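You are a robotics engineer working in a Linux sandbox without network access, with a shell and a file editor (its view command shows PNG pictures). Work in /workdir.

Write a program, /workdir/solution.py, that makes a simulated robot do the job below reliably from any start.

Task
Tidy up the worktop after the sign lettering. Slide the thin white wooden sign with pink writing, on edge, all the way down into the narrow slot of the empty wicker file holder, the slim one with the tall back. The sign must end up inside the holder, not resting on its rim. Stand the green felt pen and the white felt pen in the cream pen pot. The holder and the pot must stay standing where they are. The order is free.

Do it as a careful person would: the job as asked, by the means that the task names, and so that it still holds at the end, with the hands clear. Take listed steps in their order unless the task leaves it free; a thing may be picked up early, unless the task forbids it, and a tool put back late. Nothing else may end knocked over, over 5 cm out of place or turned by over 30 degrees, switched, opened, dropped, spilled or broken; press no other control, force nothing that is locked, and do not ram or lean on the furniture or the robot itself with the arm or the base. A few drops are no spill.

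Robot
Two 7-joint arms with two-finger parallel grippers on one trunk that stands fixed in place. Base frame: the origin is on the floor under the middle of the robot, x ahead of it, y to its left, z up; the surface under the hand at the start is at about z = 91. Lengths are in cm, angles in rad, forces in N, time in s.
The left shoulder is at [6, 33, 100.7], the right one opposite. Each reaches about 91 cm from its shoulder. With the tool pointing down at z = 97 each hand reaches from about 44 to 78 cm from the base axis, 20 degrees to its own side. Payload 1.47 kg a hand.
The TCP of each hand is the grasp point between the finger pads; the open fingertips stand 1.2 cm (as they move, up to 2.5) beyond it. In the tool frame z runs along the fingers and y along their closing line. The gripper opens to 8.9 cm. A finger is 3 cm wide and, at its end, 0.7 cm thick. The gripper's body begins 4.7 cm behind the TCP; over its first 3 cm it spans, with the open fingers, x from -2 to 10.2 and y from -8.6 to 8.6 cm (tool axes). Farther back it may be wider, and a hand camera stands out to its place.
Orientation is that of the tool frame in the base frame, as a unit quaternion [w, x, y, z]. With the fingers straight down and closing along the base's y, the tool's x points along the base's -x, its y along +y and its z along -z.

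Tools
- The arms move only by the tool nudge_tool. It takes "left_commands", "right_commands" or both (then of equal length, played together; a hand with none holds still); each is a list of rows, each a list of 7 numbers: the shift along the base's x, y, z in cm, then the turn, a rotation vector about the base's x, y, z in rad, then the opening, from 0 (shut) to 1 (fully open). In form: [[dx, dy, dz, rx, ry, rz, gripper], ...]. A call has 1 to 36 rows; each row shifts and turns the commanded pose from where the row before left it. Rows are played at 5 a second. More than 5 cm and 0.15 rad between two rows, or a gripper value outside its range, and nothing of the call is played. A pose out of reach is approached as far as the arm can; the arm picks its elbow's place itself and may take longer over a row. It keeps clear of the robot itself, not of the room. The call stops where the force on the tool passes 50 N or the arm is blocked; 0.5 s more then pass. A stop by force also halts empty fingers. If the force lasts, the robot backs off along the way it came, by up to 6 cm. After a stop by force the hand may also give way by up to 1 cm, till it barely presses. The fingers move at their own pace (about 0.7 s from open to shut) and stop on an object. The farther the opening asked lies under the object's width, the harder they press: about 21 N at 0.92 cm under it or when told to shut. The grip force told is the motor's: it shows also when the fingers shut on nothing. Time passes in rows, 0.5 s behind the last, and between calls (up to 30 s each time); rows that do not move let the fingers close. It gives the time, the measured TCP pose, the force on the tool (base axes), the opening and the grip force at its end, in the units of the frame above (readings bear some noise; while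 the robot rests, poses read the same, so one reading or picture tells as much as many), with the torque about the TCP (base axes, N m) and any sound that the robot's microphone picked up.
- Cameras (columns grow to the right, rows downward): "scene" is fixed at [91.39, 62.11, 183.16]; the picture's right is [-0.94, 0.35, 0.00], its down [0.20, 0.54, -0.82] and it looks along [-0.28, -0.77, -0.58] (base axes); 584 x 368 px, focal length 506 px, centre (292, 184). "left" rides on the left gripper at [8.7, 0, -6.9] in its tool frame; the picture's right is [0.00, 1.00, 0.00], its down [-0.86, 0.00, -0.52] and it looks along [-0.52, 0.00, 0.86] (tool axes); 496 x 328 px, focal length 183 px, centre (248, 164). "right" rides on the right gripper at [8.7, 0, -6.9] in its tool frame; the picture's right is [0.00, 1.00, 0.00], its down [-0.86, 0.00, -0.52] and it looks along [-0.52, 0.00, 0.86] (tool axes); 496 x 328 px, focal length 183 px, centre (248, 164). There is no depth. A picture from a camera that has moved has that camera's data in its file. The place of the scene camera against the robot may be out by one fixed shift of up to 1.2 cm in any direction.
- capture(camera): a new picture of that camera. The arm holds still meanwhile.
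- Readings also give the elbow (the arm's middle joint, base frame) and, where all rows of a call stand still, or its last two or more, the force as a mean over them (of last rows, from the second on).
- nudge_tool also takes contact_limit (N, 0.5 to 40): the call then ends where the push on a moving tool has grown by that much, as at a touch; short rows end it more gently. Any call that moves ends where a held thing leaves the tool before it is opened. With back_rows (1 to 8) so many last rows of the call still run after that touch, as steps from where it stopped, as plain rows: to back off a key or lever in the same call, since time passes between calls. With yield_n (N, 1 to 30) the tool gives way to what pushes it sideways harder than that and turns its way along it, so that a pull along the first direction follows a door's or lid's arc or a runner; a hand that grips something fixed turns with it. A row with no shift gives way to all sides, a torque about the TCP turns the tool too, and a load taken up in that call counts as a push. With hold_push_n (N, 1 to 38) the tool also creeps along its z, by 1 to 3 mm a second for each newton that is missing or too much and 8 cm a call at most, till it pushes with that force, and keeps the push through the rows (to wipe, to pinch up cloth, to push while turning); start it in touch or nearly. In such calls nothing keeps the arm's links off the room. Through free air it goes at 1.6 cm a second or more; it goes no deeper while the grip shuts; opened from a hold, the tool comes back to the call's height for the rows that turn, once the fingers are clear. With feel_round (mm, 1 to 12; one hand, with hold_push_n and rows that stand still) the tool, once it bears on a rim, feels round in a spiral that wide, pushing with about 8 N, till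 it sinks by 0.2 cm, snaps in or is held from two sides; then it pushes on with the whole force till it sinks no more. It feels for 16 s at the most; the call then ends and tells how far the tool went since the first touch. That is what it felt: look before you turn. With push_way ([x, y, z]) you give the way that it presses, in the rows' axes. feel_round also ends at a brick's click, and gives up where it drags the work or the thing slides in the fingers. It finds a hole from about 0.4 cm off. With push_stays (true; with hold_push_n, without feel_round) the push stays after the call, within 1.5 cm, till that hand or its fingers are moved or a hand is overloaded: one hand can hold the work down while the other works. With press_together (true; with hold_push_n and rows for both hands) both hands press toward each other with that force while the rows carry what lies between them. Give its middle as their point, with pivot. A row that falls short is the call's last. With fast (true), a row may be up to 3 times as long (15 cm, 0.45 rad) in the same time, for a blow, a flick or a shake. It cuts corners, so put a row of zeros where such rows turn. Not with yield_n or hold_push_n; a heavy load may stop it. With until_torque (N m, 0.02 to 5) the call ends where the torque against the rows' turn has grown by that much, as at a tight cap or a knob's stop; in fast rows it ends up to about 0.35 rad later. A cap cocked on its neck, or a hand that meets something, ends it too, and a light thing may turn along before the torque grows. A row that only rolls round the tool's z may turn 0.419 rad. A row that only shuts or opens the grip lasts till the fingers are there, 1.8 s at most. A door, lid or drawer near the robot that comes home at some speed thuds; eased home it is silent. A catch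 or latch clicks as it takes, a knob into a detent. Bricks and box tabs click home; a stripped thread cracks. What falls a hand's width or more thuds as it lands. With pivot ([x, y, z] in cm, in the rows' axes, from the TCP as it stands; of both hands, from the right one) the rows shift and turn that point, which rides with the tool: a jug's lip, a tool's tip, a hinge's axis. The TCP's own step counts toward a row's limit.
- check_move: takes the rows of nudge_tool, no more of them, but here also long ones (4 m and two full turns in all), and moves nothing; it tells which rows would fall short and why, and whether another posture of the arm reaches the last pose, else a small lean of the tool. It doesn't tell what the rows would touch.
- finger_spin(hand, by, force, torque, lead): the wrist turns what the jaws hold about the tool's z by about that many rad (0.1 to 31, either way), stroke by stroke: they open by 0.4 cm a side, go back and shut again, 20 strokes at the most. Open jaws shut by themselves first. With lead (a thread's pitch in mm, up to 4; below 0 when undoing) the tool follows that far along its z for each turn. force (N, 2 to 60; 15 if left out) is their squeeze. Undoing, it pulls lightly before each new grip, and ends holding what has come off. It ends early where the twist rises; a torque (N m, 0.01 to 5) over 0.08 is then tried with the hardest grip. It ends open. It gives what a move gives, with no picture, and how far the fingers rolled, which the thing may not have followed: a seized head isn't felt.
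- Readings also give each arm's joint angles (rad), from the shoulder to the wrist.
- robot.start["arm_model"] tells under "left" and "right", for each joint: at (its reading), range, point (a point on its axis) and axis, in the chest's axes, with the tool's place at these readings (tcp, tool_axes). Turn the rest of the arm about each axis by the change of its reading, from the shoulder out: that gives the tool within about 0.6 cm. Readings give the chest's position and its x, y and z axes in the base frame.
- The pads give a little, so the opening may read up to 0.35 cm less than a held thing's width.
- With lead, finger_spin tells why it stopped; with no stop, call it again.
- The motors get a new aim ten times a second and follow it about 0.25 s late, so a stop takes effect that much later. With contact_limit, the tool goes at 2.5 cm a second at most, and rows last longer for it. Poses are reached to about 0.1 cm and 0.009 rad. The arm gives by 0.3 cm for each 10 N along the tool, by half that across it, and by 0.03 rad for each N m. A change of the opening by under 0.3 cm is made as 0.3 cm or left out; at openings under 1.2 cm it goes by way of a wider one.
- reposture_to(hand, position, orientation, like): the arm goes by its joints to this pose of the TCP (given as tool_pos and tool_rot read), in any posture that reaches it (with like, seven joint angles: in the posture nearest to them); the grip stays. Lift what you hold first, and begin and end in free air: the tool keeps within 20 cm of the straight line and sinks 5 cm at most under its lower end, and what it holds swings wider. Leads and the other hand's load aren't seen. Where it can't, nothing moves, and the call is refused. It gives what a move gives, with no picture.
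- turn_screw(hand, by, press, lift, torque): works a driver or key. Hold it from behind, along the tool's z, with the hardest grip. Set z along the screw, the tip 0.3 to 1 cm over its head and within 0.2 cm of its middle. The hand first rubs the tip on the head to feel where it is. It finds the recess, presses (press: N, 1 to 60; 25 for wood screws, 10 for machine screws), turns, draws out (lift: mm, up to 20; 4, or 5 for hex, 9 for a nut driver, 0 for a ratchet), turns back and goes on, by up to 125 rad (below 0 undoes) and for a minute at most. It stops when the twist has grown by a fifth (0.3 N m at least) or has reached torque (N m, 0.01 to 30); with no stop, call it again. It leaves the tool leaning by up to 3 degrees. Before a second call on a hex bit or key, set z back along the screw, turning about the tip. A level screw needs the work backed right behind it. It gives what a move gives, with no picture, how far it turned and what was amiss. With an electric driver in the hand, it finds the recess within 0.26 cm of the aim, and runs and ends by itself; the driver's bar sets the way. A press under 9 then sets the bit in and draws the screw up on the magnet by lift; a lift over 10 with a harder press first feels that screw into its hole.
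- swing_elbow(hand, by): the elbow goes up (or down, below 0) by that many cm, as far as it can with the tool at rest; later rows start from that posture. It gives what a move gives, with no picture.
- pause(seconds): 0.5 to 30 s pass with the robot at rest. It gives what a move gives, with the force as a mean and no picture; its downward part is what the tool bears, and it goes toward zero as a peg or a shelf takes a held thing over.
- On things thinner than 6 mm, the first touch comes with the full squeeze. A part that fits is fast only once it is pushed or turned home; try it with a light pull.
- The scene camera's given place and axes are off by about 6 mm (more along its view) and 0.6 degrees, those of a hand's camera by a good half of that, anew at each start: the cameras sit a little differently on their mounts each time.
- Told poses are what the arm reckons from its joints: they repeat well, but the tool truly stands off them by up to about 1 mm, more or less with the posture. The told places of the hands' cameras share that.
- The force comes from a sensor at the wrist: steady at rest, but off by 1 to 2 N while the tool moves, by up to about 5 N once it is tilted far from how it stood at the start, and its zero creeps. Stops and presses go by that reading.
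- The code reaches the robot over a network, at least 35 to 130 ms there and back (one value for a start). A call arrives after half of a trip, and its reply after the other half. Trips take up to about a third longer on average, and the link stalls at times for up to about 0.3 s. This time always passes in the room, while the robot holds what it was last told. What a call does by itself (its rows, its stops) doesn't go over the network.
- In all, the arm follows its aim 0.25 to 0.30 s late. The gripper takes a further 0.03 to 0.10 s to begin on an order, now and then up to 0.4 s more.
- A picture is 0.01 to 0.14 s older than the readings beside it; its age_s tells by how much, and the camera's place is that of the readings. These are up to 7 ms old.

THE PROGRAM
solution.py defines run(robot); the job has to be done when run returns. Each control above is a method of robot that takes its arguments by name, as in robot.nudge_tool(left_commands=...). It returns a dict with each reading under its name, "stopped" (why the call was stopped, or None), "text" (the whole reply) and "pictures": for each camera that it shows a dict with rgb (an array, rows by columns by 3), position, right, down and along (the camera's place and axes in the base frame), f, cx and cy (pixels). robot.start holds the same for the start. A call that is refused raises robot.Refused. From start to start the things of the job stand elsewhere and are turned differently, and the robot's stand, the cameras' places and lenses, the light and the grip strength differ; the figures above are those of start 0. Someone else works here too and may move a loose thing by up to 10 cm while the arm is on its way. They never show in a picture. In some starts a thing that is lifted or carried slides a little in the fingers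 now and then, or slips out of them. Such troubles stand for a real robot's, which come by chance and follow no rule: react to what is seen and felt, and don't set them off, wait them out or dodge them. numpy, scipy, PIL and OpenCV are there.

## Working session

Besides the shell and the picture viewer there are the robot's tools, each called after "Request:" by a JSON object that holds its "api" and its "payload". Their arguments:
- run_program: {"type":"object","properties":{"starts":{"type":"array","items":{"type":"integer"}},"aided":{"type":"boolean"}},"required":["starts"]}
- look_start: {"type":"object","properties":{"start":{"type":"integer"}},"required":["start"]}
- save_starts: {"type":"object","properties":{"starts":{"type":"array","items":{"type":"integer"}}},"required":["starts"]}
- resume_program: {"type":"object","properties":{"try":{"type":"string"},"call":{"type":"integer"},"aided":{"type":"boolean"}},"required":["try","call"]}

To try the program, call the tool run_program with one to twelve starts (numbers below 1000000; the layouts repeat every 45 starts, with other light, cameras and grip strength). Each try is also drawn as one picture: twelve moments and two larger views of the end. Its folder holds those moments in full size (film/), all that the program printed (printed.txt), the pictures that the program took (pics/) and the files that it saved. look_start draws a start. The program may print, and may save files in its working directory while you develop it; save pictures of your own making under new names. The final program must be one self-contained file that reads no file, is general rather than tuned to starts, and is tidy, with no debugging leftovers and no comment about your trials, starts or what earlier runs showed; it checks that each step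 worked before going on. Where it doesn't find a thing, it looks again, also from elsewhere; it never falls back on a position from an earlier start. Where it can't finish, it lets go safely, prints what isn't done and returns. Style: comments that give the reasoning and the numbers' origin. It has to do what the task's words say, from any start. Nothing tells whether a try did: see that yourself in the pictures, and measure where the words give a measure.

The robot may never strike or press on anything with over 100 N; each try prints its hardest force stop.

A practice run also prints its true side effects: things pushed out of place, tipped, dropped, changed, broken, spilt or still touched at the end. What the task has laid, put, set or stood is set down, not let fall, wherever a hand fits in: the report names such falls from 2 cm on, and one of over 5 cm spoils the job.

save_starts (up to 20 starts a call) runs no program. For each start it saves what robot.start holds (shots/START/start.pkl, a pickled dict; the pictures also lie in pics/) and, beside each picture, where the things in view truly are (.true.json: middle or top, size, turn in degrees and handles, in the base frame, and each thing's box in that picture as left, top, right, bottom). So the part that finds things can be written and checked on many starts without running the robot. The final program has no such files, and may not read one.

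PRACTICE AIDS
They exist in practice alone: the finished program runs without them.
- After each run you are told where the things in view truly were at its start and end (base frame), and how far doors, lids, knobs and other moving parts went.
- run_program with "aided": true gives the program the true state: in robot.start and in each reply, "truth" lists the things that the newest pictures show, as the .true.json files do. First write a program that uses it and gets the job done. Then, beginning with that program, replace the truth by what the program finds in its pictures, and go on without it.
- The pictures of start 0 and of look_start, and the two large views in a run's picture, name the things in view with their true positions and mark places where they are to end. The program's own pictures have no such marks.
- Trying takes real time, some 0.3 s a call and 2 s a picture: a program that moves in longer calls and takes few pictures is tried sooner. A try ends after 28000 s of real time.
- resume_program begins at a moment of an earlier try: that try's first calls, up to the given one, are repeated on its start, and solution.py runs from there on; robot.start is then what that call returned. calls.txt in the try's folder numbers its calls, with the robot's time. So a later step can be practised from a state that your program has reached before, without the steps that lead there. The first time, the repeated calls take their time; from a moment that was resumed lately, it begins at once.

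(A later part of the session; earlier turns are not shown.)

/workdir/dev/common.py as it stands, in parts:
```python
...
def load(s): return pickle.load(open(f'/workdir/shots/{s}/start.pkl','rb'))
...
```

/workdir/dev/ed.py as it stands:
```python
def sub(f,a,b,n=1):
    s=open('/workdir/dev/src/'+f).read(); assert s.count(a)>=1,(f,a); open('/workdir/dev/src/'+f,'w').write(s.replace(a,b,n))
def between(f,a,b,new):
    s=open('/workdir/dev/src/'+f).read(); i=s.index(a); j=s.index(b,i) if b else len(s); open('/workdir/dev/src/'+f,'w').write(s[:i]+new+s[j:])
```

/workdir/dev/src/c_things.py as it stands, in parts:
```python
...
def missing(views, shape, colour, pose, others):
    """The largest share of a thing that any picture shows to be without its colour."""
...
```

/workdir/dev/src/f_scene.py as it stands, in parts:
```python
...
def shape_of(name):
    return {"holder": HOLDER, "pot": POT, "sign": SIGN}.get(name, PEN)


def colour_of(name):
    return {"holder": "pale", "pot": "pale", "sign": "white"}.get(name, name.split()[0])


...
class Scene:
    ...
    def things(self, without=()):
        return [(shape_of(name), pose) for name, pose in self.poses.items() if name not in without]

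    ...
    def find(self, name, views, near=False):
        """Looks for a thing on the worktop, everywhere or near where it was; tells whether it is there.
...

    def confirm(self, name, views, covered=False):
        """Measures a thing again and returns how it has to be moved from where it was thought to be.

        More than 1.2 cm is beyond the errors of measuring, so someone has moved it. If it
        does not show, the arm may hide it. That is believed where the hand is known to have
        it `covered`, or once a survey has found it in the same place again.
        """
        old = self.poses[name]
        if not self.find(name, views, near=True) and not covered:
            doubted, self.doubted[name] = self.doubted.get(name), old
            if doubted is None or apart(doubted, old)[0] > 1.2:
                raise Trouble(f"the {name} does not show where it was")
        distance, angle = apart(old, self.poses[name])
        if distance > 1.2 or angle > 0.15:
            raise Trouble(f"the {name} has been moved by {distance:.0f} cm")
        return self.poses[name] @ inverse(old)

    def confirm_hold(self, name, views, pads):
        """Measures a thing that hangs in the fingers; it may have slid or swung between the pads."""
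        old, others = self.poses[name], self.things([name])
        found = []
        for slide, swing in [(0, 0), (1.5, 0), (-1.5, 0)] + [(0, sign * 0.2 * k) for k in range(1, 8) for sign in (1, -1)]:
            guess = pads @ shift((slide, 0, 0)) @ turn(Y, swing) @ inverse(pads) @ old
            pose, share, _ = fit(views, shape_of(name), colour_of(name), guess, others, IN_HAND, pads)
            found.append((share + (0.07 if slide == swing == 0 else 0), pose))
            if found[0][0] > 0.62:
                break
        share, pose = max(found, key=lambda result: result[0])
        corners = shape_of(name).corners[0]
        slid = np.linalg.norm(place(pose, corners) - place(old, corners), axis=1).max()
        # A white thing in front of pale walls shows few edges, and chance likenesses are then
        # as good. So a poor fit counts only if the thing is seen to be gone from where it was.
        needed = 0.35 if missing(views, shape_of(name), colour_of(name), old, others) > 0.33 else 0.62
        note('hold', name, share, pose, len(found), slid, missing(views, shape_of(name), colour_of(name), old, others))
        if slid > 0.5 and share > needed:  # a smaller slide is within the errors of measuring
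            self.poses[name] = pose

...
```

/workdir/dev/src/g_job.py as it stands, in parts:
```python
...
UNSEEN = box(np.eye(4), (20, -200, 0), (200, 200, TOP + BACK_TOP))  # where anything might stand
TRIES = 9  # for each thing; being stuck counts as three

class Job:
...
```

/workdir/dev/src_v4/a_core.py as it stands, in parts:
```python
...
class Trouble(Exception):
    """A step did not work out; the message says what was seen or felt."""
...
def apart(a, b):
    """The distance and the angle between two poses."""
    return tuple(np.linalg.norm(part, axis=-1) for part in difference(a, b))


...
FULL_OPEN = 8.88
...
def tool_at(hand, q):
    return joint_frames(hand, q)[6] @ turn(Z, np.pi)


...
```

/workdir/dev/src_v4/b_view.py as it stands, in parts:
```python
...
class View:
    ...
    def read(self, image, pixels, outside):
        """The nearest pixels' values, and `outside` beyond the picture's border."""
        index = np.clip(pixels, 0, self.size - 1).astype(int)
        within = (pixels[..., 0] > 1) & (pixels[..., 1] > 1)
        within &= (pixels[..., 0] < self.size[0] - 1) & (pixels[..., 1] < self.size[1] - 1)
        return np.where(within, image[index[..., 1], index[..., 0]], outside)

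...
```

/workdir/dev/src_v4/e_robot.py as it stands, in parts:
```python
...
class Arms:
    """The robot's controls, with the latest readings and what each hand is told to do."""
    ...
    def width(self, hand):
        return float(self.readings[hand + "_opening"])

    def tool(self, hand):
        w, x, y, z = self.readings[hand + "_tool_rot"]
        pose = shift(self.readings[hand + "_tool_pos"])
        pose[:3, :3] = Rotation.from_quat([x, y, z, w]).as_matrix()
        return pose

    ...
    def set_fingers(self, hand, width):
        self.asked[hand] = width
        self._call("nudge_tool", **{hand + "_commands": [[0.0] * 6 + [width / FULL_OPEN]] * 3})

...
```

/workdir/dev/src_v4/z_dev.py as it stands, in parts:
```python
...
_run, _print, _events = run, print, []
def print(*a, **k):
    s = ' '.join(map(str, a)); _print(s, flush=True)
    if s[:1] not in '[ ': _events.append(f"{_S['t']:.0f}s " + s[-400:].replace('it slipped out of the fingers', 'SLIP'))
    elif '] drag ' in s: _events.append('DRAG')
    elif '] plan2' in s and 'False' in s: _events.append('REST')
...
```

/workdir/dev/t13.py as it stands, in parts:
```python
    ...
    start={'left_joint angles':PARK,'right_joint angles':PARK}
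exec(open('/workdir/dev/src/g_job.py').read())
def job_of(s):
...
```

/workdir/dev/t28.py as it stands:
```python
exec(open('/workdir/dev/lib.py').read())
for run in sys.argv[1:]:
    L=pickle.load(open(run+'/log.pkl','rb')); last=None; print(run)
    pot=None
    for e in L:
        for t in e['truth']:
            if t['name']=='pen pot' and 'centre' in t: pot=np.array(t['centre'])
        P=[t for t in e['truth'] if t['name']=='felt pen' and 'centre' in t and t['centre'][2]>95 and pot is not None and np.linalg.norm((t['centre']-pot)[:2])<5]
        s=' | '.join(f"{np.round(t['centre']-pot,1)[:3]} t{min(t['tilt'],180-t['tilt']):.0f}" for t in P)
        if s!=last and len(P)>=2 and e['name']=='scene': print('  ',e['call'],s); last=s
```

Request:
{"api": "run_program", "payload": {"starts": [38,29,31,33,35,36,39,41,43,44,24,57], "aided": true}}

```text
start 38: the program ran to its end; ended at 415 s after 333 calls; force stops 0; side effects: none; picture: runs/030_start38/film.png
truly, at the start (base frame, cm): felt pen middle [60.5, -16.0, 91.5], turned 0.0 degrees; band pot top [85.8, -11.9, 91.4], turned -166.0 degrees; felt pen middle [57.0, -12.1, 91.5], turned 0.0 degrees; wooden plaque middle [50.6, 32.1, 98.7], turned -25.0 degrees; leaflet basket middle [51.6, 8.3, 105.8], turned 67.0 degrees
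truly, at the end (base frame, cm): felt pen middle [87.5, -13.9, 98.5], turned 120.0 degrees; band pot top [85.8, -11.9, 91.4], turned -165.0 degrees; felt pen middle [85.1, -14.5, 98.5], turned 104.0 degrees; wooden plaque middle [53.4, 9.3, 99.3], turned -36.0 degrees
truly, parts that move: peninsula cupboard door turns from 0 (shut) to 88 (open) degrees: 0 at the start, 0 to 0 on the way, 0 at the end
                                                                                                                                                                                                                                                                                                                                                                                                                                                                                                                                                                                                                                                                                                                                                                                                                                                                                                                                                                                                                                                                                                                                                                                                                                                                                                                                                                                                                                                                                                                                                                                                                                                                                                                                                                                                                                                                                                                                                                                                                                                                      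                                                                                                                                                                                                                                                                                                                                                                                                        97s The green pen: it has slid in the fingers.|209s The white pen: SLIP. 
END sign[ 1.6 -1.2  8.3] t0 cpu 55 pics 103

start 29: the program ran to its end; ended at 478 s after 378 calls; force stops 0; side effects: none; picture: runs/030_start29/film.png
truly, at the start (base frame, cm): felt pen middle [60.5, -16.0, 91.5], turned 0.0 degrees; band pot top [72.1, -15.2, 91.4], turned 180.0 degrees; felt pen middle [57.0, -12.1, 91.5], turned 0.0 degrees; wooden plaque middle [75.5, 32.7, 98.7], turned -126.0 degrees; leaflet basket top [51.1, 16.7, 91.6], turned 58.0 degrees; leaflet basket middle [51.1, 16.7, 105.8], turned 58.0 degrees; felt pen middle [70.5, -15.2, 98.5], turned -90.0 degrees; felt pen middle [72.1, -13.6, 98.5], turned -90.0 degrees; pen pot middle [72.1, -15.2, 96.0], turned 180.0 degrees
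truly, at the end (base frame, cm): felt pen middle [74.6, -14.7, 98.4], turned 137.0 degrees; band pot top [72.1, -15.2, 91.4], turned -180.0 degrees; felt pen middle [70.9, -17.6, 98.5], turned 57.0 degrees; wooden plaque middle [52.1, 17.8, 99.3], turned -19.0 degrees; leaflet basket top [51.1, 16.7, 91.6], turned 58.0 degrees; leaflet basket middle [51.1, 16.7, 105.8], turned 58.0 degrees
truly, parts that move: peninsula cupboard door turns from 0 (shut) to 88 (open) degrees: 0 at the start, 0 to 0 on the way, 0 at the end
                                                                                                                                                                                                                                                                                                                                                                                                                                                                                                                                                                                                                                                                                                                                                                                                                                                                                                                                                                                                                                                                                                                                                                                                                                                                                                                                                                                                                                                                                                                                                                                                                                                                                                                                                                                                                                                                                                                                          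                                                                                                                                                                                                                                                                                                                                                                                                                                                                                                                           195s The white pen: SLIP.|264s The white pen: SLIP. 
END r2.5t12 r2.7t9 r1.6t0 r1.1t31 sign[ 1.5 -0.3  8.3] t0 cpu 66 pics 114

start 31: the program ran to its end; ended at 310 s after 254 calls; force stops 0; side effects: none; picture: runs/030_start31/film.png
truly, at the start (base frame, cm): felt pen middle [65.5, -16.0, 91.5], turned 0.0 degrees; band pot top [82.0, -14.4, 91.4], turned 179.0 degrees; felt pen middle [62.0, -12.1, 91.5], turned 0.0 degrees; wooden plaque middle [62.1, 33.6, 98.7], turned -51.0 degrees; leaflet basket top [60.8, 11.7, 91.6], turned 32.0 degrees; leaflet basket middle [60.8, 11.7, 105.8], turned 32.0 degrees
truly, at the end (base frame, cm): felt pen middle [84.0, -16.0, 98.4], turned 116.0 degrees; band pot top [82.0, -14.4, 91.4], turned 179.0 degrees; felt pen middle [80.9, -17.0, 98.5], turned 114.0 degrees; wooden plaque middle [62.8, 11.7, 99.3], turned -72.0 degrees; leaflet basket top [60.8, 11.7, 91.6], turned 32.0 degrees
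truly, parts that move: peninsula cupboard door turns from 0 (shut) to 88 (open) degrees: 0 at the start, 0 to 0 on the way, 0 at the end
                                                                                                                                                                                                                                                                                                                                                                                                                                                                                                                                                                                                                                                                                                                                                                                                                                                                                                                                                                                                                                                                                                                                                                                                                                                                                                                                                                                                                                                                                                                                                                                                                                                                                                                                                                                                                                                                                                                                                                                                                                                                                                                                                                                                                                                                                                                                                      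                                                                                                                                                                                                  
END sign[ 1.7 -1.1  8.3] t0 cpu 40 pics 76

start 33: the program ran to its end; ended at 330 s after 267 calls; force stops 0; side effects: none; picture: runs/030_start33/film.png
truly, at the start (base frame, cm): felt pen middle [45.5, -21.0, 91.5], turned 0.0 degrees; band pot top [82.8, -9.3, 91.4], turned -174.0 degrees; felt pen middle [42.0, -17.1, 91.5], turned 0.0 degrees; wooden plaque middle [59.3, 29.2, 98.7], turned -172.0 degrees; leaflet basket top [33.5, 9.4, 91.6], turned -57.0 degrees; leaflet basket middle [33.5, 9.4, 105.8], turned -57.0 degrees
truly, at the end (base frame, cm): felt pen middle [85.3, -9.9, 98.4], turned -33.0 degrees; band pot top [82.8, -9.3, 91.4], turned -174.0 degrees; felt pen middle [82.8, -11.9, 98.4], turned -35.0 degrees; wooden plaque middle [33.6, 7.3, 99.3], turned -162.0 degrees
truly, parts that move: peninsula cupboard door turns from 0 (shut) to 88 (open) degrees: 0 at the start, 0 to 0 on the way, 0 at the end
                                                                                                                                                                                                                                                                                                                                                                                                                                                                                                                                                                                                                                                                                                                                                                                                                                                                                                                                                                                                                                                                                                                                                                                                                                                                 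                                                                                                                                                                                                                                                                                                                                                                                                                                                                                                                                                                                                                                                                                                                                                                                                                                                                                                                                                                                                                                                                                                                                                                                                                                                                                       
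END sign[ 1.8 -1.1  8.3] t0 cpu 44 pics 76

start 35: the program ran to its end; ended at 318 s after 248 calls; force stops 0; side effects: none; picture: runs/030_start35/film.png
truly, at the start (base frame, cm): felt pen middle [55.5, -21.0, 91.5], turned 0.0 degrees; band pot top [85.7, -9.9, 91.4], turned 73.0 degrees; felt pen middle [52.0, -17.1, 91.5], turned 0.0 degrees; wooden plaque middle [71.4, 17.6, 98.7], turned -108.0 degrees; leaflet basket top [49.0, 6.7, 91.6], turned -138.0 degrees; leaflet basket middle [49.0, 6.7, 105.8], turned -138.0 degrees
truly, at the end (base frame, cm): felt pen middle [85.0, -12.4, 98.4], turned 106.0 degrees; band pot top [85.7, -9.9, 91.4], turned 73.0 degrees; felt pen middle [83.3, -9.2, 98.5], turned 110.0 degrees; wooden plaque middle [51.5, 8.7, 98.9], turned -61.0 degrees
truly, parts that move: peninsula cupboard door turns from 0 (shut) to 88 (open) degrees: 0 at the start, 0 to 0 on the way, 0 at the end
                                                                                                                                                                                                                                                                                                                                                                                                                                                                                                                                                                                                                                                                                                                                                                                                                                                                                                                                                                                                                                                                                                                                                                                                                                                                                                                                                                                                                                                                       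                                                                                                                                                                                                                                                                                                                                                                                                                                                                                                                                                                                                                                                                                                                                                                                                                                                                                                                                                                                                                                                                                
END sign[-3.2  0.2  7.9] t10 cpu 40 pics 76

start 36: the program ran to its end; ended at 430 s after 328 calls; force stops 0; side effects: none; picture: runs/030_start36/film.png
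truly, at the start (base frame, cm): felt pen middle [60.5, -21.0, 91.5], turned 0.0 degrees; band pot top [68.9, -20.3, 91.4], turned -20.0 degrees; felt pen middle [57.0, -17.1, 91.5], turned 0.0 degrees; wooden plaque middle [69.3, 23.8, 98.7], turned 88.0 degrees; leaflet basket top [81.1, 11.4, 91.6], turned 164.0 degrees; felt pen middle [68.4, -21.8, 98.5], turned 70.0 degrees; felt pen middle [70.4, -20.8, 98.5], turned 70.0 degrees; pen pot middle [68.9, -20.3, 96.0], turned -20.0 degrees
truly, at the end (base frame, cm): felt pen middle [67.1, -18.4, 98.4], turned -97.0 degrees; band pot top [68.9, -20.3, 91.4], turned -20.0 degrees; felt pen middle [70.4, -18.2, 98.4], turned -89.0 degrees; wooden plaque middle [79.4, 12.8, 99.3], turned 60.0 degrees
truly, parts that move: peninsula cupboard door turns from 0 (shut) to 88 (open) degrees: 0 at the start, 0 to 0 on the way, 0 at the end
                                                                                                                                                                                                                                                                                                                                                                                                                                                                                                                                                                                                                                                                                                                                                                                                                                                                                                                                                                                                                                                                                                                                                                                                                                                                                                                                                                                                                                                                                                                                               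                                                                                                                                                                                                                                                                                                                                                                                                                                                                                                                                                                                                                                                                                                                                                                                                                                                                                 84s The green pen: the green pen has been moved by 6 cm.|363s The green pen: the pot does not show where it was. 
END r2.6t10 r2.6t12 r1.6t0 r1.6t0 cpu 66 pics 103

start 39: the program ran to its end; ended at 323 s after 257 calls; force stops 0; side effects: none; picture: runs/030_start39/film.png
truly, at the start (base frame, cm): felt pen middle [60.5, -21.0, 91.5], turned 0.0 degrees; band pot top [77.8, -8.8, 91.4], turned -174.0 degrees; felt pen middle [57.0, -17.1, 91.5], turned 0.0 degrees; wooden plaque middle [55.7, 23.1, 98.7], turned 15.0 degrees; leaflet basket middle [59.3, 1.8, 105.8], turned 112.0 degrees; felt pen middle [76.2, -9.0, 98.5], turned -84.0 degrees
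truly, at the end (base frame, cm): felt pen middle [78.9, -11.0, 98.3], turned 109.0 degrees; felt pen middle [77.6, -7.7, 97.7], turned -10.0 degrees; wooden plaque middle [61.9, -0.7, 99.0], turned -145.0 degrees
truly, parts that move: peninsula cupboard door turns from 0 (shut) to 88 (open) degrees: 0 at the start, 0 to 0 on the way, 0 at the end
                                                                                                                                                                                                                                                                                                                                                                                                                                                                                                                                                                                                                                                                                                                                                                                                                                                                                                                                                                                                                                                                                                                                                                                                                                                                                                                                                                                                                                                                                                                                                                                                                                                                                                                                                                                                                                                                                                                                                                                                                                                                                                                              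                                                                                                                                                                                                                                                                                                                                                                                                190s The white pen: SLIP. 
END sign[-3.3 -1.5  8. ] t9 cpu 42 pics 76

start 41: the program ran to its end; ended at 399 s after 303 calls; force stops 0; side effects: none; picture: runs/030_start41/film.png
truly, at the start (base frame, cm): felt pen middle [55.5, -16.0, 91.5], turned 0.0 degrees; felt pen middle [52.0, -12.1, 91.5], turned 0.0 degrees; wooden plaque middle [60.3, 25.5, 98.7], turned -63.0 degrees; felt pen middle [52.5, 3.4, 98.5], turned -176.0 degrees; felt pen middle [54.2, 1.9, 98.5], turned -176.0 degrees; pen pot middle [52.6, 1.8, 96.0], turned 94.0 degrees; leaflet basket middle [71.8, 4.1, 105.8], turned 120.0 degrees
truly, at the end (base frame, cm): felt pen middle [52.7, -0.8, 98.4], turned 75.0 degrees; felt pen middle [50.1, 1.9, 98.4], turned 76.0 degrees; wooden plaque middle [71.7, 6.5, 99.3], turned 16.0 degrees
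truly, parts that move: peninsula cupboard door turns from 0 (shut) to 88 (open) degrees: 0 at the start, 0 to 0 on the way, 0 at the end
                                                                                                                                                                                                                                                                                                                                                                                                                                                                                                                                                                                                                                                                                                                                                                                                                                                                                                                                                                                                                                                                                                                                                                                                                                                                                                                                                                                                                                                                                                                                                                                                                                                                                                                                                                                                                                                                                                                                                                                                                                                                                                                                                                                                                                                                                                                                                      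                                                                                                                                               260s The sign: SLIP. 
END r2.6t12 r2.4t13 r1.6t0 r1.6t0 sign[ 2.1 -1.1  8.3] t0 cpu 78 pics 95

start 43: the program ran to its end; ended at 419 s after 342 calls; force stops 0; side effects: none; picture: runs/030_start43/film.png
truly, at the start (base frame, cm): felt pen middle [35.0, -50.6, 91.5], turned -45.0 degrees; band pot top [65.4, -63.7, 91.4], turned -127.0 degrees; felt pen middle [35.3, -45.3, 91.5], turned -45.0 degrees; wooden plaque middle [58.7, -6.5, 98.7], turned -99.0 degrees; leaflet basket top [71.5, -26.8, 91.6], turned 3.0 degrees
truly, at the end (base frame, cm): felt pen middle [66.1, -64.8, 97.6], turned -164.0 degrees; band pot top [65.4, -63.7, 91.4], turned -127.0 degrees; felt pen middle [65.0, -65.2, 97.9], turned -14.0 degrees; wooden plaque middle [70.0, -28.0, 99.3], turned 107.0 degrees; leaflet basket top [71.5, -26.8, 91.6], turned 3.0 degrees
                                                                                                                                                                                                                                                                                                                                                                                                                                                                                                                                                                                                                                                                                                                                                                                                                                                                                                                                                                                                                                                                                                                                                                                                                                                                                                                                                                                                       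                                                                                                                                                                                                                                                                                                                                                                                                                                                                                                                                                                                                                                                                                                                                                                                                                                                                                                                                                                                                                                                                        65s The green pen: SLIP.|225s The white pen: SLIP.|281s The sign: SLIP. 
END sign[-1.6 -1.1  8.3] t0 cpu 83 pics 105

start 44: the program ran to its end; ended at 303 s after 252 calls; force stops 0; side effects: none; picture: runs/030_start44/film.png
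truly, at the start (base frame, cm): felt pen middle [60.5, -21.0, 91.5], turned 0.0 degrees; band pot top [77.5, -4.9, 91.4], turned -120.0 degrees; felt pen middle [57.0, -17.1, 91.5], turned 0.0 degrees; wooden plaque middle [52.7, 16.5, 98.7], turned -4.0 degrees; leaflet basket top [82.2, 17.1, 91.6], turned -171.0 degrees
truly, at the end (base frame, cm): felt pen middle [79.7, -6.2, 98.5], turned 157.0 degrees; band pot top [77.5, -4.9, 91.4], turned -120.0 degrees; felt pen middle [78.2, -2.5, 98.5], turned 68.0 degrees; wooden plaque middle [80.5, 18.0, 99.3], turned 85.0 degrees; leaflet basket top [82.2, 17.1, 91.6], turned -171.0 degrees
truly, parts that move: peninsula cupboard door turns from 0 (shut) to 88 (open) degrees: 0 at the start, 0 to 0 on the way, 0 at the end
                                                                                                                                                                                                                                                                                                                                                                                                                                                                                                                                                                                                                                                                                                                                                                                                                                                                                                                                                                                                                                                                                                                                                                                                                                                                                                                                                                                                                                                                                                                                                                                                                                                                 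                                                                                                                                                                                                                                                                                                                                                                                                                                                                                                                                                                                                                                                                                                                                                                                                                                                                                                              
END  cpu 42 pics 76

start 24: the program ran to its end; ended at 286 s after 243 calls; force stops 0; side effects: none; picture: runs/030_start24/film.png
truly, at the start (base frame, cm): felt pen middle [60.5, -21.0, 91.5], turned 0.0 degrees; band pot top [88.9, -6.6, 91.4], turned 86.0 degrees; felt pen middle [57.0, -17.1, 91.5], turned 0.0 degrees; wooden plaque middle [54.3, 22.5, 98.7], turned -127.0 degrees
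truly, at the end (base frame, cm): felt pen middle [88.3, -9.1, 98.4], turned 105.0 degrees; band pot top [88.9, -6.6, 91.4], turned 86.0 degrees; felt pen middle [86.2, -6.7, 98.5], turned -66.0 degrees; wooden plaque middle [83.0, 18.5, 99.3], turned -80.0 degrees
truly, parts that move: peninsula cupboard door turns from 0 (shut) to 88 (open) degrees: 0 at the start, 0 to 0 on the way, 0 at the end
                                                                                                                                                                                                                                                                                                                                                                                                                                                                                                                                                                                                                                                                                                                                                                                                                                                                                                                                                                                                                                                                                                                                                                                                                                                                                                                                                                                                                                                                                                                                                                                                                                                                                                                                                                                                                                                                                                                                                                                                                                                                          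                                                                                                                                                                                                                                                                                                                                                                                                                                                                                                     
END  cpu 39 pics 76

start 57: the program ran to its end; ended at 822 s after 607 calls; force stops 0; side effects: none; picture: runs/030_start57/film.png
truly, at the start (base frame, cm): felt pen middle [50.5, -26.0, 91.5], turned 0.0 degrees; band pot top [82.8, -13.7, 91.4], turned 96.0 degrees; felt pen middle [47.0, -22.1, 91.5], turned 0.0 degrees; wooden plaque middle [39.9, 20.0, 98.7], turned -122.0 degrees; leaflet basket middle [62.6, 6.7, 105.8], turned -68.0 degrees
truly, at the end (base frame, cm): felt pen middle [83.1, -16.2, 98.4], turned 93.0 degrees; band pot top [82.8, -13.7, 91.4], turned 96.0 degrees; felt pen middle [80.2, -13.6, 98.4], turned -78.0 degrees; wooden plaque middle [62.9, 2.6, 99.0], turned -170.0 degrees
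truly, parts that move: peninsula cupboard door turns from 0 (shut) to 88 (open) degrees: 0 at the start, 0 to 0 on the way, 0 at the end
                                                                                                                                                                                                                                                                                                                                                                                                                                                                                                                                                                                                                                                                                                                                                                                                                                                                                                                                                                                                                                                                                                                                                                                                                                                                                                                                                                                                                                                                                                                                                                                                                                                                                                                                                                                                                                                                                                                                                                                                                                                                                                                                                                                                                                                                                                                                                      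                 245s The sign: SLIP.|344s The sign: SLIP.|437s The sign: it has slid in the fingers.|530s The sign: SLIP.|DRAG|662s The sign: SLIP.|751s The sign: it has slid in the fingers. 
END sign[ 2.9 -1.5  8. ] t9 cpu 208 pics 192
```

```bash
cd /workdir; for s in 39 43; do sed 's/  */ /g' runs/030_start$s/printed.txt | grep -B3 -A1 "^The white pen" | cut -c1-220; python dev/t28.py runs/030_start$s | tail -3; done; sed 's/  */ /g' runs/030_start36/printed.txt | grep -B4 "^The green pen: the pot" | cut -c1-200; sed 's/  */ /g' runs/030_start57/printed.txt | grep -E "drag|^The|plan" | cut -c1-200 | tail -22
```

```text
[147|184] hold white pen 0.71 <[ 76.29 -11.3 114.03] x[0.91 0.41 0.08] z[-0.05 -0.1 0.99]> 1 0.43 0.11 ERR [-0.11 -0.1 0.13] true yaw 113.0 tilt 7
[147|184] find pot 0.83 <[77.59 -8.82 91. ] x[1. 0. 0.] z[0. 0. 1.]> [0.83 0.75 0.44] ERR [-0.21 -0.02 0. ] true yaw -174.0 tilt 0
 stopped: stopped in row 22 (right hand): the held thing left the tool; the commanded pose is now the measured one
The white pen: it slipped out of the fingers.
[149|190] TROUBLE white pen TRUE ['[78.9, -11.0, 98.3] y109.0 t16', '[77.6, -7.7, 97.7] y-10.0 t31', '[75.5, -7.4, 98.5] y-87.0 t10', '[76.9, -6.6, 98.5] y-82.0 t6']
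   191 [ 1.1 -2.2  2.3] t16 | [-0.2  1.1  1.7] t31 | [-1.2  2.5  2.5] t9 | [-2.3  1.4  2.5] t10
   218 [ 1.1 -2.2  2.3] t16 | [-0.2  1.1  1.7] t31 | [-2.3  1.4  2.5] t10 | [-1.2  2.5  2.5] t9
   257 [ 1.1 -2.2  2.3] t16 | [-0.2  1.1  1.7] t31
[170|205] hold white pen 0.52 <[ 35.38 -45.31 95.61] x[ 0.1 0.11 -0.99] z[0.69 0.71 0.15]> 17 2.09 0.00 ERR [ 0.08 -0.01 0.21] true yaw -44.0 tilt 99
[170|205] plan2 2.10 True [-0.04 0.44 -0.01 1.37 1.67 -0.86 -1.64] [ 67.21 -62.02 98.43]
 stopped: stopped (right hand): the held thing left the tool; the commanded pose is now the measured one
The white pen: it slipped out of the fingers.
[188|225] TROUBLE white pen TRUE ['[66.1, -64.8, 97.6] y-164.0 t148', '[64.8, -65.4, 98.1] y-15.0 t158', '[63.1, -64.7, 98.5] y-35.0 t9', '[65.4, -64.2, 98.0] y-74.0 t25']
   222 [ 0.7 -1.1  1.6] t32 | [-0.4 -1.5  1.9] t26
   303 [ 0.7 -1.1  1.6] t32 | [-0.4 -1.5  1.9] t26 | [-0.6  1.2  1.7] t31 | [1.  0.6 1.7] t31
   342 [ 0.7 -1.1  1.6] t32 | [-0.4 -1.5  1.9] t26
[262|347] find pot 0.60 <[ 69.06 -20.43 91. ] x[ 1. -0. 0.] z[0. 0. 1.]> [0.6 0.53 0.16] ERR [ 0.16 -0.13 0. ] true yaw -20.0 tilt 0
 stopped: stopped in row 8 (right hand): the force on the tool changed by as much as was asked; the commanded pose now l
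[265|358] down green pen True <[ 66.73 -19.84 98.63] x[ 0.45 -0.89 -0. ] z[0. 0. 1.]> [ 0.01 -0.01 0.08] [0.1, 0.0, 1.1] ERR [ 0.13 -0.14 0.13] true yaw -90.0 tilt 178
[268|358] find pot 0.52 <[ 69.14 -20.64 91. ] x[ 1. -0. 0.] z[0. 0. 1.]> [0.52 0.23 0.15] ERR [ 0.24 -0.34 0. ] true yaw -20.0 tilt 0
The green pen: the pot does not show where it was.
[59|79] plan2 1.61 True [ 0.45 0.4 -0.33 1.62 -0.14 -0.21 0.45] [ 82.79 -16.19 98.43]
[113|143] plan 1.95 right 1.00 [ 0.97 0. -0.25] [ 0.34 0.01 0.19 1.92 -0.22 1.35 -0.97] [-0.17 0.46 0.71 1.73 0.53 -0.6 -0.78]
[129|164] plan2 1.50 True [-0.17 0.46 0.71 1.73 0.53 -0.6 -0.78] [ 80.24 -13.66 98.43]
[183|227] plan 1.53 left 2.70 [ 0. 0.42 -0.91] [ 0.36 -0.75 -0.04 2.35 0.07 1.11 -0.24] [ 0.44 0.39 -0.06 0.96 0.21 1.4 -0.45]
The sign: it slipped out of the fingers.
[229|286] plan 5.76 left 2.70 [ 0. -0.97 -0.26] [-0.84 -0.75 0.45 2.45 -2.59 -1.29 1.98] [-0.52 0.08 0.55 1.86 -1.63 -0.77 -1.81]
[249|323] plan2 2.20 True [-0.9 -0.36 0.99 1.87 1.11 0.93 2.01] [62.14 6.41 91.6 ]
The sign: it slipped out of the fingers.
[292|384] plan 1.70 left 2.70 [ 0. -0.77 -0.64] [-0.61 0.13 0.39 1.88 0.62 1.42 1.08] [ 0.05 -0.17 0.29 1.9 0.62 0.67 -0.77]
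[310|420] plan2 2.03 True [-0.73 0.05 1.14 1.52 0.17 1.09 -0.42] [62.31 5.57 91.6 ]
The sign: it has slid in the fingers.
[373|496] plan 1.77 left 2.70 [ 0. -0.42 -0.91] [ 0.87 0.2 0.18 1.39 -0.47 1.52 1.52] [-0.17 0.15 0.63 1.33 0.05 1.27 -0.34]
The sign: it slipped out of the fingers.
[426|580] drag sign <[39.3 -9.93 91.3 ] x[-0.53 0.85 0. ] z[0.85 0.53 0. ]> [-3. -5.2 0. ] <[ 44.43 -14.97 94.39] x[ 0. 0.94 -0.34] z[-0. -0.34 -0.94]> ERR [ 0.01 -0.08 -0.03] true yaw 122.0 tilt 90
[429|593] dragged sign <[ 36.3 -15.12 91.3 ] x[-0.53 0.85 0. ] z[0.85 0.53 0. ]> [0.2, 1.5, 5.0] ERR [-0.29 -0.18 -0.03] true yaw 121.0 tilt 90
[459|627] plan 7.01 left 2.70 [ 0. -0.98 0.17] [ 0.61 0.37 0.27 1.43 -0.28 1.33 -1.67] [ 0.62 0.12 -0.63 1.97 1.91 1.46 1.04]
[476|656] plan2 2.03 True [ 0.39 -0.22 0.01 2.11 2.12 0.42 0.96] [62.44 5.58 91.6 ]
The sign: it slipped out of the fingers.
[513|705] plan 1.70 right 2.70 [ 0. -0.89 -0.46] [ 0.57 0.23 0.3 1.62 -0.37 1.67 -0.67] [-0.02 0.54 0.39 1.05 0.89 1.42 -1.48]
[529|736] plan2 3.31 True [ 0.18 0.63 0.31 0.69 0.48 1.56 -1.15] [62.47 5.58 91.6 ]
The sign: it has slid in the fingers.
[565|770] plan2 5.41 True [ 0.12 0.68 0.41 0.62 0.4 1.63 -1.19] [62.42 5.62 91.6 ]
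```

```bash
cd /workdir && cat > dev/t51.py <<'E'
import glob,re,sys
for run in sorted(sum([glob.glob(f'/workdir/runs/{p}_start*') for p in sys.argv[1:]],[])):
    out=[]; t0=None; L=open(run+'/printed.txt').read().split('\n')
    for i,l in enumerate(L):
        m=re.match(r'\[(\d+)\|(\d+)\] (\w+) (.*)',l)
        if not m: continue
        c,t,k,r=int(m[1]),int(m[2]),m[3],m[4]
        if k=='shut': t0=t; n=r[0]; w=re.search(r'[\d.]+',r)[0]
        if k=='hold':
            s=re.search(r'> (\d+) ([\d.]+)',r)
            if s and float(s[2])>1.2: out.append(f'{n}~{float(s[2]):.0f}@{t-t0}')
        if k=='down' and t0 is not None: out.append(f'{n}ok{t-t0}')
        if k=='TROUBLE' and 'slipped' in L[i-1]: out.append(f'{n.upper()}X{t-t0}')
    if any('X' in o or '~' in o for o in out): print(run.split('/')[-1],' '.join(out))
E
python dev/t51.py 017 020 022 025 029 030 | cut -c1-150
```

```text
020_start6 GX5 wok19 SX7
022_start3 gok30 WX14 sok26
022_start34 GX8 g~5@2 g~2@18 gok29 wok29 SX7 s~2@25 sok36
022_start40 GX6 gok25 WX10 wok29 SX2 SX7 sok34
022_start6 gok28 WX3 WX2 w~1@18 wok29 SX15
025_start11 gok30 w~13@21 w~13@53 w~8@85
025_start18 gok32 w~2@26 wok39 wok98 wok140 w~2@183 wok191 wok240 wok283 w~3@311 wok319 w~2@354 wok363 w~2@386 w~5@417
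025_start19 gok29 wok28 s~11@2 SX4 s~6@2 SX6 sok29
025_start3 WX2 wok27 sok26 GX2 GX2 gok26
029_start13 gok33 wok29 SX2 sok38
029_start20 gok28 w~2@14 wok24 sok20
029_start22 GX2 gok25 SX7 sok25 WX2 wok27
029_start28 wok33 sok28 GX6 gok25
029_start38 gok27 WX14 sok23
030_start29 gok34 WX11 w~3@2 WX11 wok30 sok29
030_start38 g~4@21 gok70 WX1 wok26 sok24
030_start39 gok29 WX22 sok31
030_start41 gok24 w~2@2 w~1@17 wok27 SX7 sok25
030_start43 GX2 gok32 w~2@2 WX22 SX2 s~3@2 sok30
030_start57 gok29 wok28 SX1 s~6@2 SX23 s~5@2 s~5@19 sok40 SX1 s~4@2 SX8 s~5@2 s~3@17 sok50
```

```bash
cd /workdir && cat > dev/t52.py <<'E'
import glob,pickle,sys
R=[]
for run in sorted(sum([glob.glob(f'/workdir/runs/{p}_start*') for p in sys.argv[1:]],[])):
    L=pickle.load(open(run+'/log.pkl','rb')); t=open(run+'/printed.txt').read()
    f=max(e['st'][h+'_grasp_force'] for e in L for h in('left','right') if e['st'][h+'_opening']>.8)
    R.append((f,t.count('slipped out of the fingers'),run.split('start')[-1]))
print(' '.join(f'{f:.0f}N:{n}({s})' for f,n,s in sorted(R)))
E
python dev/t52.py 022 025 029 030
```

```text
22N:0(33) 22N:0(36) 23N:0(6) 23N:3(6) 24N:0(11) 24N:0(11) 25N:0(24) 26N:2(19) 27N:1(13) 27N:3(22) 28N:0(17) 28N:0(31) 28N:0(1) 28N:0(2) 28N:1(28) 28N:1(41) 28N:1(3) 28N:3(3) 28N:0(42) 28N:1(39) 28N:4(57) 28N:0(18) 28N:0(2) 28N:0(20) 28N:1(38) 28N:1(38) 28N:4(40) 28N:0(35) 28N:0(44) 28N:2(34) 29N:0(18) 29N:2(29) 29N:0(15) 29N:3(43)
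```

```bash
cd /workdir && python - <<'E'
exec(open('/workdir/dev/ed.py').read())
between('f_scene.py','    def confirm(self, name, views, covered=False):','        distance, angle = apart(old','''    def confirm(self, name, views, covered=False):
        """Measures a thing again and returns how it has to be moved from where it was thought to be.

        More than 1.2 cm is beyond the errors of measuring, so someone has moved it. Shade can make
        a thing seem to be gone: that is believed where the hand has it `covered`, or once a survey
        has found it in the same place again.
        """
        old = self.poses[name]
        if not (self.find(name, views, near=True) or covered) and self.gone(name, views):
            doubted, self.doubted[name] = self.doubted.get(name), old
            if doubted is None or apart(doubted, old)[0] > 1.2:
                raise Trouble(f"the {name} does not show where it was")
''')
sub('f_scene.py','    def confirm(self','''    def gone(self, name, views):
        """Whether some picture shows a third or more of a thing's place to be empty."""
        return missing(views, shape_of(name), colour_of(name), self.poses[name], self.things([name])) > 0.33

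    def confirm(self''')
sub('f_scene.py','needed = 0.35 if missing(views, shape_of(name), colour_of(name), old, others) > 0.33 else 0.62','needed = 0.35 if self.gone(name, views) else 0.62')
sub('g_job.py','TRIES = 9 ','TRIES = 15 ')
E
cat > dev/x10.py <<'E'

# fault injection: drop each thing once, late in the carry
_rng = None; _dropped = set(); _along = Arms.along; _job = []
_init = Job.__init__
def _i(self, robot):
    global _rng
    _init(self, robot); _job.append(self); _rng = np.random.default_rng(int(abs(robot.start['pictures']['scene']['rgb'].astype(int).sum())))
Job.__init__ = _i
def _drop(self, hand):
    _dropped.add(_job[0].carried); _events.append(f'INJ({self.tool(hand)[:3, 3].round()})')
    self.robot.nudge_tool(**{hand + '_commands': [[0.0] * 6 + [(self.width(hand) + 1.0) / FULL_OPEN]] * 3})
    self.set_fingers(hand, 0)
def _al(self, hand, way):
    n = _job[0].carried
    if hand != self.holding or n in _dropped or n not in INJECT: return _along(self, hand, way)
    q = np.concatenate([np.linspace(a, b, 20) for a, b in zip(way, way[1:])]); d = np.r_[0, np.cumsum(np.linalg.norm(np.diff(tool_at(hand, q)[:, :3, 3], axis=0), axis=1))]
    k = min(np.searchsorted(d, _rng.uniform(0.45, 1.08) * d[-1]), len(q) - 1)
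    _along(self, hand, list(way[:k // 20 + 1]) + [q[k]]); _drop(self, hand); _along(self, hand, [q[k]] + list(way[k // 20 + 1:]))
Arms.along = _al
INJECT = ('green pen', 'white pen', 'sign')
E
sh dev/mk.sh dev/x10.py
```

```text
(no output)
```

Request:
{"api": "run_program", "payload": {"starts": [45,46,47,49,50,52,54,55], "aided": true}}

```text
start 45: the program ran to its end; ended at 529 s after 431 calls; force stops 0; side effects: none; picture: runs/031_start45/film.png
truly, at the start (base frame, cm): felt pen middle [38.5, -54.1, 91.5], turned -45.0 degrees; band pot top [54.4, -64.0, 91.4], turned -142.0 degrees; felt pen middle [38.8, -48.8, 91.5], turned -45.0 degrees; wooden plaque middle [53.0, -21.8, 98.7], turned 158.0 degrees; leaflet basket top [86.1, -36.6, 91.6], turned 129.0 degrees; felt pen middle [53.4, -62.7, 98.5], turned -52.0 degrees; felt pen middle [53.1, -65.0, 98.5], turned -52.0 degrees; pen pot middle [54.4, -64.0, 96.0], turned -142.0 degrees
truly, at the end (base frame, cm): felt pen middle [54.8, -64.8, 97.6], turned 173.0 degrees; band pot top [54.4, -64.0, 91.4], turned -142.0 degrees; felt pen middle [56.2, -65.1, 98.0], turned 160.0 degrees; wooden plaque middle [85.5, -35.2, 99.3], turned 46.0 degrees; leaflet basket top [86.1, -36.6, 91.6], turned 129.0 degrees; felt pen middle [53.3, -62.7, 98.5], turned -52.0 degrees; felt pen middle [53.1, -65.0, 98.5], turned -52.0 degrees
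truly, parts that move: peninsula cupboard door turns from 0 (shut) to 88 (open) degrees: 0 at the start, 0 to 0 on the way, 0 at the end
                                                                                                                                                                                                                                                                                                                                                                                                                                                                                                                                                                                                                                                                                                                                                                                                                                                                                                                                                                                                                                                                                                                                                                                                                                                                                                                                                                                                                                                                                                                                                                                                                                                                                                                                                                                                                                                                                                                                                                                                                                                                                                                                                                                                                                                                                                                                                      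                                                                        INJ([ 61. -56. 112.])|85s The green pen: SLIP.|INJ([ 58. -59. 119.])|246s The white pen: SLIP.|INJ([ 71. -27. 113.])|308s The sign: SLIP.|REST 
END  cpu 103 pics 130

start 46: the program ran to its end; ended at 449 s after 350 calls; force stops 0; side effects: none; picture: runs/031_start46/film.png
truly, at the start (base frame, cm): felt pen middle [60.5, -21.0, 91.5], turned 0.0 degrees; band pot top [76.7, -9.4, 91.4], turned -169.0 degrees; felt pen middle [57.0, -17.1, 91.5], turned 0.0 degrees; wooden plaque middle [51.7, 30.7, 98.7], turned 54.0 degrees; leaflet basket top [80.1, 8.6, 91.6], turned -5.0 degrees; felt pen middle [75.1, -9.7, 98.5], turned -79.0 degrees
truly, at the end (base frame, cm): felt pen middle [78.6, -8.9, 98.1], turned 142.0 degrees; band pot top [76.7, -9.4, 91.4], turned -169.0 degrees; felt pen middle [78.9, -10.2, 98.2], turned -20.0 degrees; wooden plaque middle [78.6, 8.1, 99.3], turned 99.0 degrees
truly, parts that move: peninsula cupboard door turns from 0 (shut) to 88 (open) degrees: 0 at the start, 0 to 0 on the way, 0 at the end
                                                                                                                                                                                                                                                                                                                                                                                                                                                                                                                                                                                                                                                                                                                                                                                                                                                                                                                                                                                                                                                                                                                                                                                                                                                                            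                                                                                                                                                                                                                                                                                                                                                                                                                                                                                                                                                                                                                                                                                                                                                                                                                                                                                                                                                                                                                                                                                                                                                    INJ([ 78. -11. 121.])|99s The green pen: SLIP.|INJ([ 77. -15. 119.])|174s The white pen: SLIP.|INJ([ 64.   9. 121.])|249s The sign: SLIP.|DRAG 
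END  cpu 84 pics 99

start 47: the program ran to its end; ended at 588 s after 439 calls; force stops 0; side effects: none; picture: runs/031_start47/film.png
truly, at the start (base frame, cm): felt pen middle [55.5, -16.0, 91.5], turned 0.0 degrees; felt pen middle [52.0, -12.1, 91.5], turned 0.0 degrees; wooden plaque middle [79.1, 29.5, 98.7], turned 123.0 degrees; leaflet basket middle [53.9, 27.4, 105.8], turned -77.0 degrees; felt pen middle [68.4, 0.4, 98.5], turned -117.0 degrees; felt pen middle [70.5, 1.1, 98.5], turned -117.0 degrees
truly, at the end (base frame, cm): felt pen middle [70.6, 0.0, 97.5], turned -113.0 degrees; band pot top [69.8, -0.3, 91.4], turned 153.0 degrees; felt pen middle [70.9, -1.1, 97.7], turned 125.0 degrees; wooden plaque middle [53.3, 24.0, 99.0], turned 178.0 degrees; leaflet basket middle [53.9, 27.4, 105.8], turned -77.0 degrees
truly, parts that move: peninsula cupboard door turns from 0 (shut) to 88 (open) degrees: 0 at the start, 0 to 0 on the way, 0 at the end
                                                                                                                                                                                                                                                                                                                                                                                                                                                                                                                                                                                                                                                                                                                                                                                                                                                                                                                                                                                                                                                                                                                                                                                                                                                                                                                                                                                                                            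                                                                                                                                                                                                                                                                                                                                                                                                                                                                                                                                                                                                                                                                                                                                                                                                                                                    INJ([ 62.   2. 108.])|99s The green pen: SLIP.|254s The white pen: the white pen has been moved by 8 cm.|292s The sign: no grip serves to bring it there in one move.|INJ([ 67.  -5. 120.])|377s The white pen: SLIP.|REST|INJ([ 65.  18. 125.])|459s The sign: SLIP. 
END sign[ 3.2 -1.3  8. ] t9 cpu 116 pics 131

start 49: the program ran to its end; ended at 884 s after 652 calls; force stops 0; side effects: none; picture: runs/031_start49/film.png
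truly, at the start (base frame, cm): felt pen middle [60.5, -21.0, 91.5], turned 0.0 degrees; band pot top [77.9, -17.7, 91.4], turned -6.0 degrees; felt pen middle [57.0, -17.1, 91.5], turned 0.0 degrees; wooden plaque middle [52.8, 22.4, 98.7], turned 139.0 degrees
truly, at the end (base frame, cm): felt pen middle [72.2, -8.4, 91.5], turned 35.0 degrees; band pot top [77.7, -17.7, 91.4], turned -8.0 degrees; felt pen middle [76.0, -15.7, 98.4], turned 71.0 degrees; wooden plaque middle [83.4, 0.0, 98.9], turned -38.0 degrees
truly, parts that move: peninsula cupboard door turns from 0 (shut) to 88 (open) degrees: 0 at the start, 0 to 0 on the way, 0 at the end
                                                                                                                                                                                                                                                                                                                                                                                                                                                                                                                                                                                                                                                                                                                                                                                                                                                                                                                                                                                                                                                                                                                                                                                                                                                                                                                                                                                                                                                                                                                                                                                                                                                                                                                                                                                              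                                                                                                                                                   INJ([ 70. -10. 109.])|96s The green pen: SLIP.|132s The green pen: the fingers can neither grip it nor drag it nearer.|INJ([ 71. -12. 116.])|219s The white pen: SLIP.|INJ([ 78.   4. 128.])|390s The sign: SLIP.|DRAG|519s The sign: the sign has been moved by 9 cm.|REST|650s The green pen: the fingers can neither grip it nor drag it nearer.|808s The green pen: the fingers can neither grip it nor drag it nearer.|846s The green pen: the fingers can neither grip it nor drag it nearer.|884s The green pen: the fingers can neither grip it nor drag it nearer.|884s Not done: the green pen is not in the pot. 
END  cpu 161 pics 178

start 50: the program ran to its end; ended at 628 s after 510 calls; force stops 0; side effects: none; picture: runs/031_start50/film.png
truly, at the start (base frame, cm): felt pen middle [55.5, -16.0, 91.5], turned 0.0 degrees; band pot top [78.0, 0.1, 91.4], turned -31.0 degrees; felt pen middle [52.0, -12.1, 91.5], turned 0.0 degrees; wooden plaque middle [45.6, 23.4, 98.7], turned -123.0 degrees; leaflet basket top [75.6, 20.7, 91.6], turned -36.0 degrees
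truly, at the end (base frame, cm): felt pen middle [78.0, 2.6, 98.4], turned 58.0 degrees; band pot top [78.0, 0.1, 91.4], turned -31.0 degrees; felt pen middle [75.5, 0.6, 98.4], turned 76.0 degrees; wooden plaque middle [72.2, 21.3, 98.9], turned 67.0 degrees
truly, parts that move: peninsula cupboard door turns from 0 (shut) to 88 (open) degrees: 0 at the start, 0 to 0 on the way, 0 at the end
                                                                                                                                                                                                                                                                                                                                                                                                                                                                                                                                                                                                                                                                                                                                                                                                                                                                                                                                                                                                                                                                                                                                                                                                                                                                                                                                                                                                                                                                                                                                                                                                                                                                                                                                                                                                                                                                                                                                                                                                                                                                               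                                                                                                                                                                                          78s The green pen: the green pen has been moved by 9 cm.|INJ([ 69.   8. 117.])|152s The white pen: SLIP.|186s The white pen: the fingers can neither grip it nor drag it nearer.|INJ([ 61.  20. 118.])|253s The sign: SLIP.|INJ([ 65.  11. 114.])|437s The green pen: SLIP. 
END sign[-3.1 -1.5  7.9] t11 cpu 115 pics 153

start 52: the program ran to its end; ended at 1021 s after 799 calls; force stops 0; side effects: none; picture: runs/031_start52/film.png
truly, at the start (base frame, cm): felt pen middle [60.5, -11.0, 91.5], turned 0.0 degrees; band pot top [81.8, 8.7, 91.4], turned 104.0 degrees; felt pen middle [57.0, -7.1, 91.5], turned 0.0 degrees; wooden plaque middle [51.1, 22.3, 98.7], turned 62.0 degrees
truly, at the end (base frame, cm): felt pen middle [82.4, 6.2, 98.4], turned -164.0 degrees; band pot top [81.8, 8.7, 91.4], turned 104.0 degrees; felt pen middle [78.9, 8.5, 98.5], turned 137.0 degrees; wooden plaque middle [94.2, 29.9, 98.9], turned -105.0 degrees
truly, parts that move: peninsula cupboard door turns from 0 (shut) to 88 (open) degrees: 0 at the start, 0 to 0 on the way, 0 at the end
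                                                                                                                                                                                                                                                                                                                                                                                                                                                                                                                                                                                                                                                                                                                                                                                                                                                                                                                                                                                                                                                                                                                                                                                                                                                                                                                                                                                                                                                                                                                                                                                                                                                                                                                                                                                                                                                                                                                                                                                                                                                                                                                                                                                                                                                                                       INJ([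 76.   3. 117.])|96s The green pen: SLIP.|DRAG|218s The white pen: SLIP.|285s The white pen: SLIP.|349s The white pen: SLIP.|413s The white pen: SLIP.|INJ([ 76.   5. 116.])|492s The white pen: SLIP.|REST|INJ([ 70.  33. 123.])|648s The sign: SLIP.|828s The green pen: SLIP. 
END  cpu 198 pics 248

start 54: the program ran to its end; ended at 468 s after 373 calls; force stops 0; side effects: none; picture: runs/031_start54/film.png
truly, at the start (base frame, cm): felt pen middle [50.5, -16.0, 91.5], turned 0.0 degrees; band pot top [87.1, -4.5, 91.4], turned 56.0 degrees; felt pen middle [47.0, -12.1, 91.5], turned 0.0 degrees; wooden plaque middle [66.1, 18.3, 98.7], turned 124.0 degrees; leaflet basket middle [46.9, 13.6, 105.8], turned 16.0 degrees
truly, at the end (base frame, cm): felt pen middle [84.9, -3.3, 98.4], turned -150.0 degrees; band pot top [87.0, -4.5, 91.4], turned 55.0 degrees; felt pen middle [84.6, -5.9, 98.5], turned -131.0 degrees; wooden plaque middle [46.8, 12.5, 99.5], turned 124.0 degrees; leaflet basket middle [46.9, 13.7, 105.8], turned 15.0 degrees
truly, parts that move: peninsula cupboard door turns from 0 (shut) to 88 (open) degrees: 0 at the start, 0 to 0 on the way, 0 at the end
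                                                                                                                                                                                                                                                                                                                                                                                                                                                                                                                                                                                                                                                                                                                                                                                                                                                                                                                                                                                                                                                                                                                                                                                                                                                                                                                                                                                                                                                                                                                                                                                                                                                                                                                                                                                                                                                                                                                                                                                                                                                                                                                                                                                                                                                                                                                                                                                                             INJ([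 73.  -3. 111.])|93s The green pen: SLIP.|INJ([ 71.  -3. 106.])|266s The white pen: SLIP.|INJ([ 44.  11. 121.])|430s The sign: SLIP. 
END sign[-0.4 -1.1  8.5] t9 cpu 65 pics 111

start 55: the program ran to its end; ended at 545 s after 445 calls; force stops 0; side effects: none; picture: runs/031_start55/film.png
truly, at the start (base frame, cm): felt pen middle [55.5, -16.0, 91.5], turned 0.0 degrees; band pot top [84.5, -7.7, 91.4], turned 9.0 degrees; felt pen middle [52.0, -12.1, 91.5], turned 0.0 degrees; wooden plaque middle [67.1, 33.6, 98.7], turned 61.0 degrees; leaflet basket middle [59.9, 11.1, 105.8], turned 137.0 degrees
truly, at the end (base frame, cm): felt pen middle [83.7, -5.3, 98.5], turned -175.0 degrees; band pot top [84.5, -7.7, 91.4], turned 9.0 degrees; felt pen middle [81.9, -7.8, 98.4], turned -81.0 degrees; wooden plaque middle [61.2, 9.8, 99.3], turned -146.0 degrees
truly, parts that move: peninsula cupboard door turns from 0 (shut) to 88 (open) degrees: 0 at the start, 0 to 0 on the way, 0 at the end
                                                                                                                                                                                                                                                                                                                                                                                                                                                                                                                                                                                                                                                                                                                                                                                                                                                                                                                                                                                                                                                                                                                                                                                                                                                                                                                                                                                                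                                                                                                                                                                                                                                                                                                                                                                                                                                                                                                                                                                                                                                                                                                                                                                                                                                                                                                                                                                                                             INJ([ 79. -10. 113.])|92s The green pen: SLIP.|INJ([ 75.  -6. 118.])|255s The white pen: SLIP.|INJ([ 59.  21. 122.])|401s The sign: SLIP. 
END sign[-1.8  0.1  8.3] t0 cpu 86 pics 133
```

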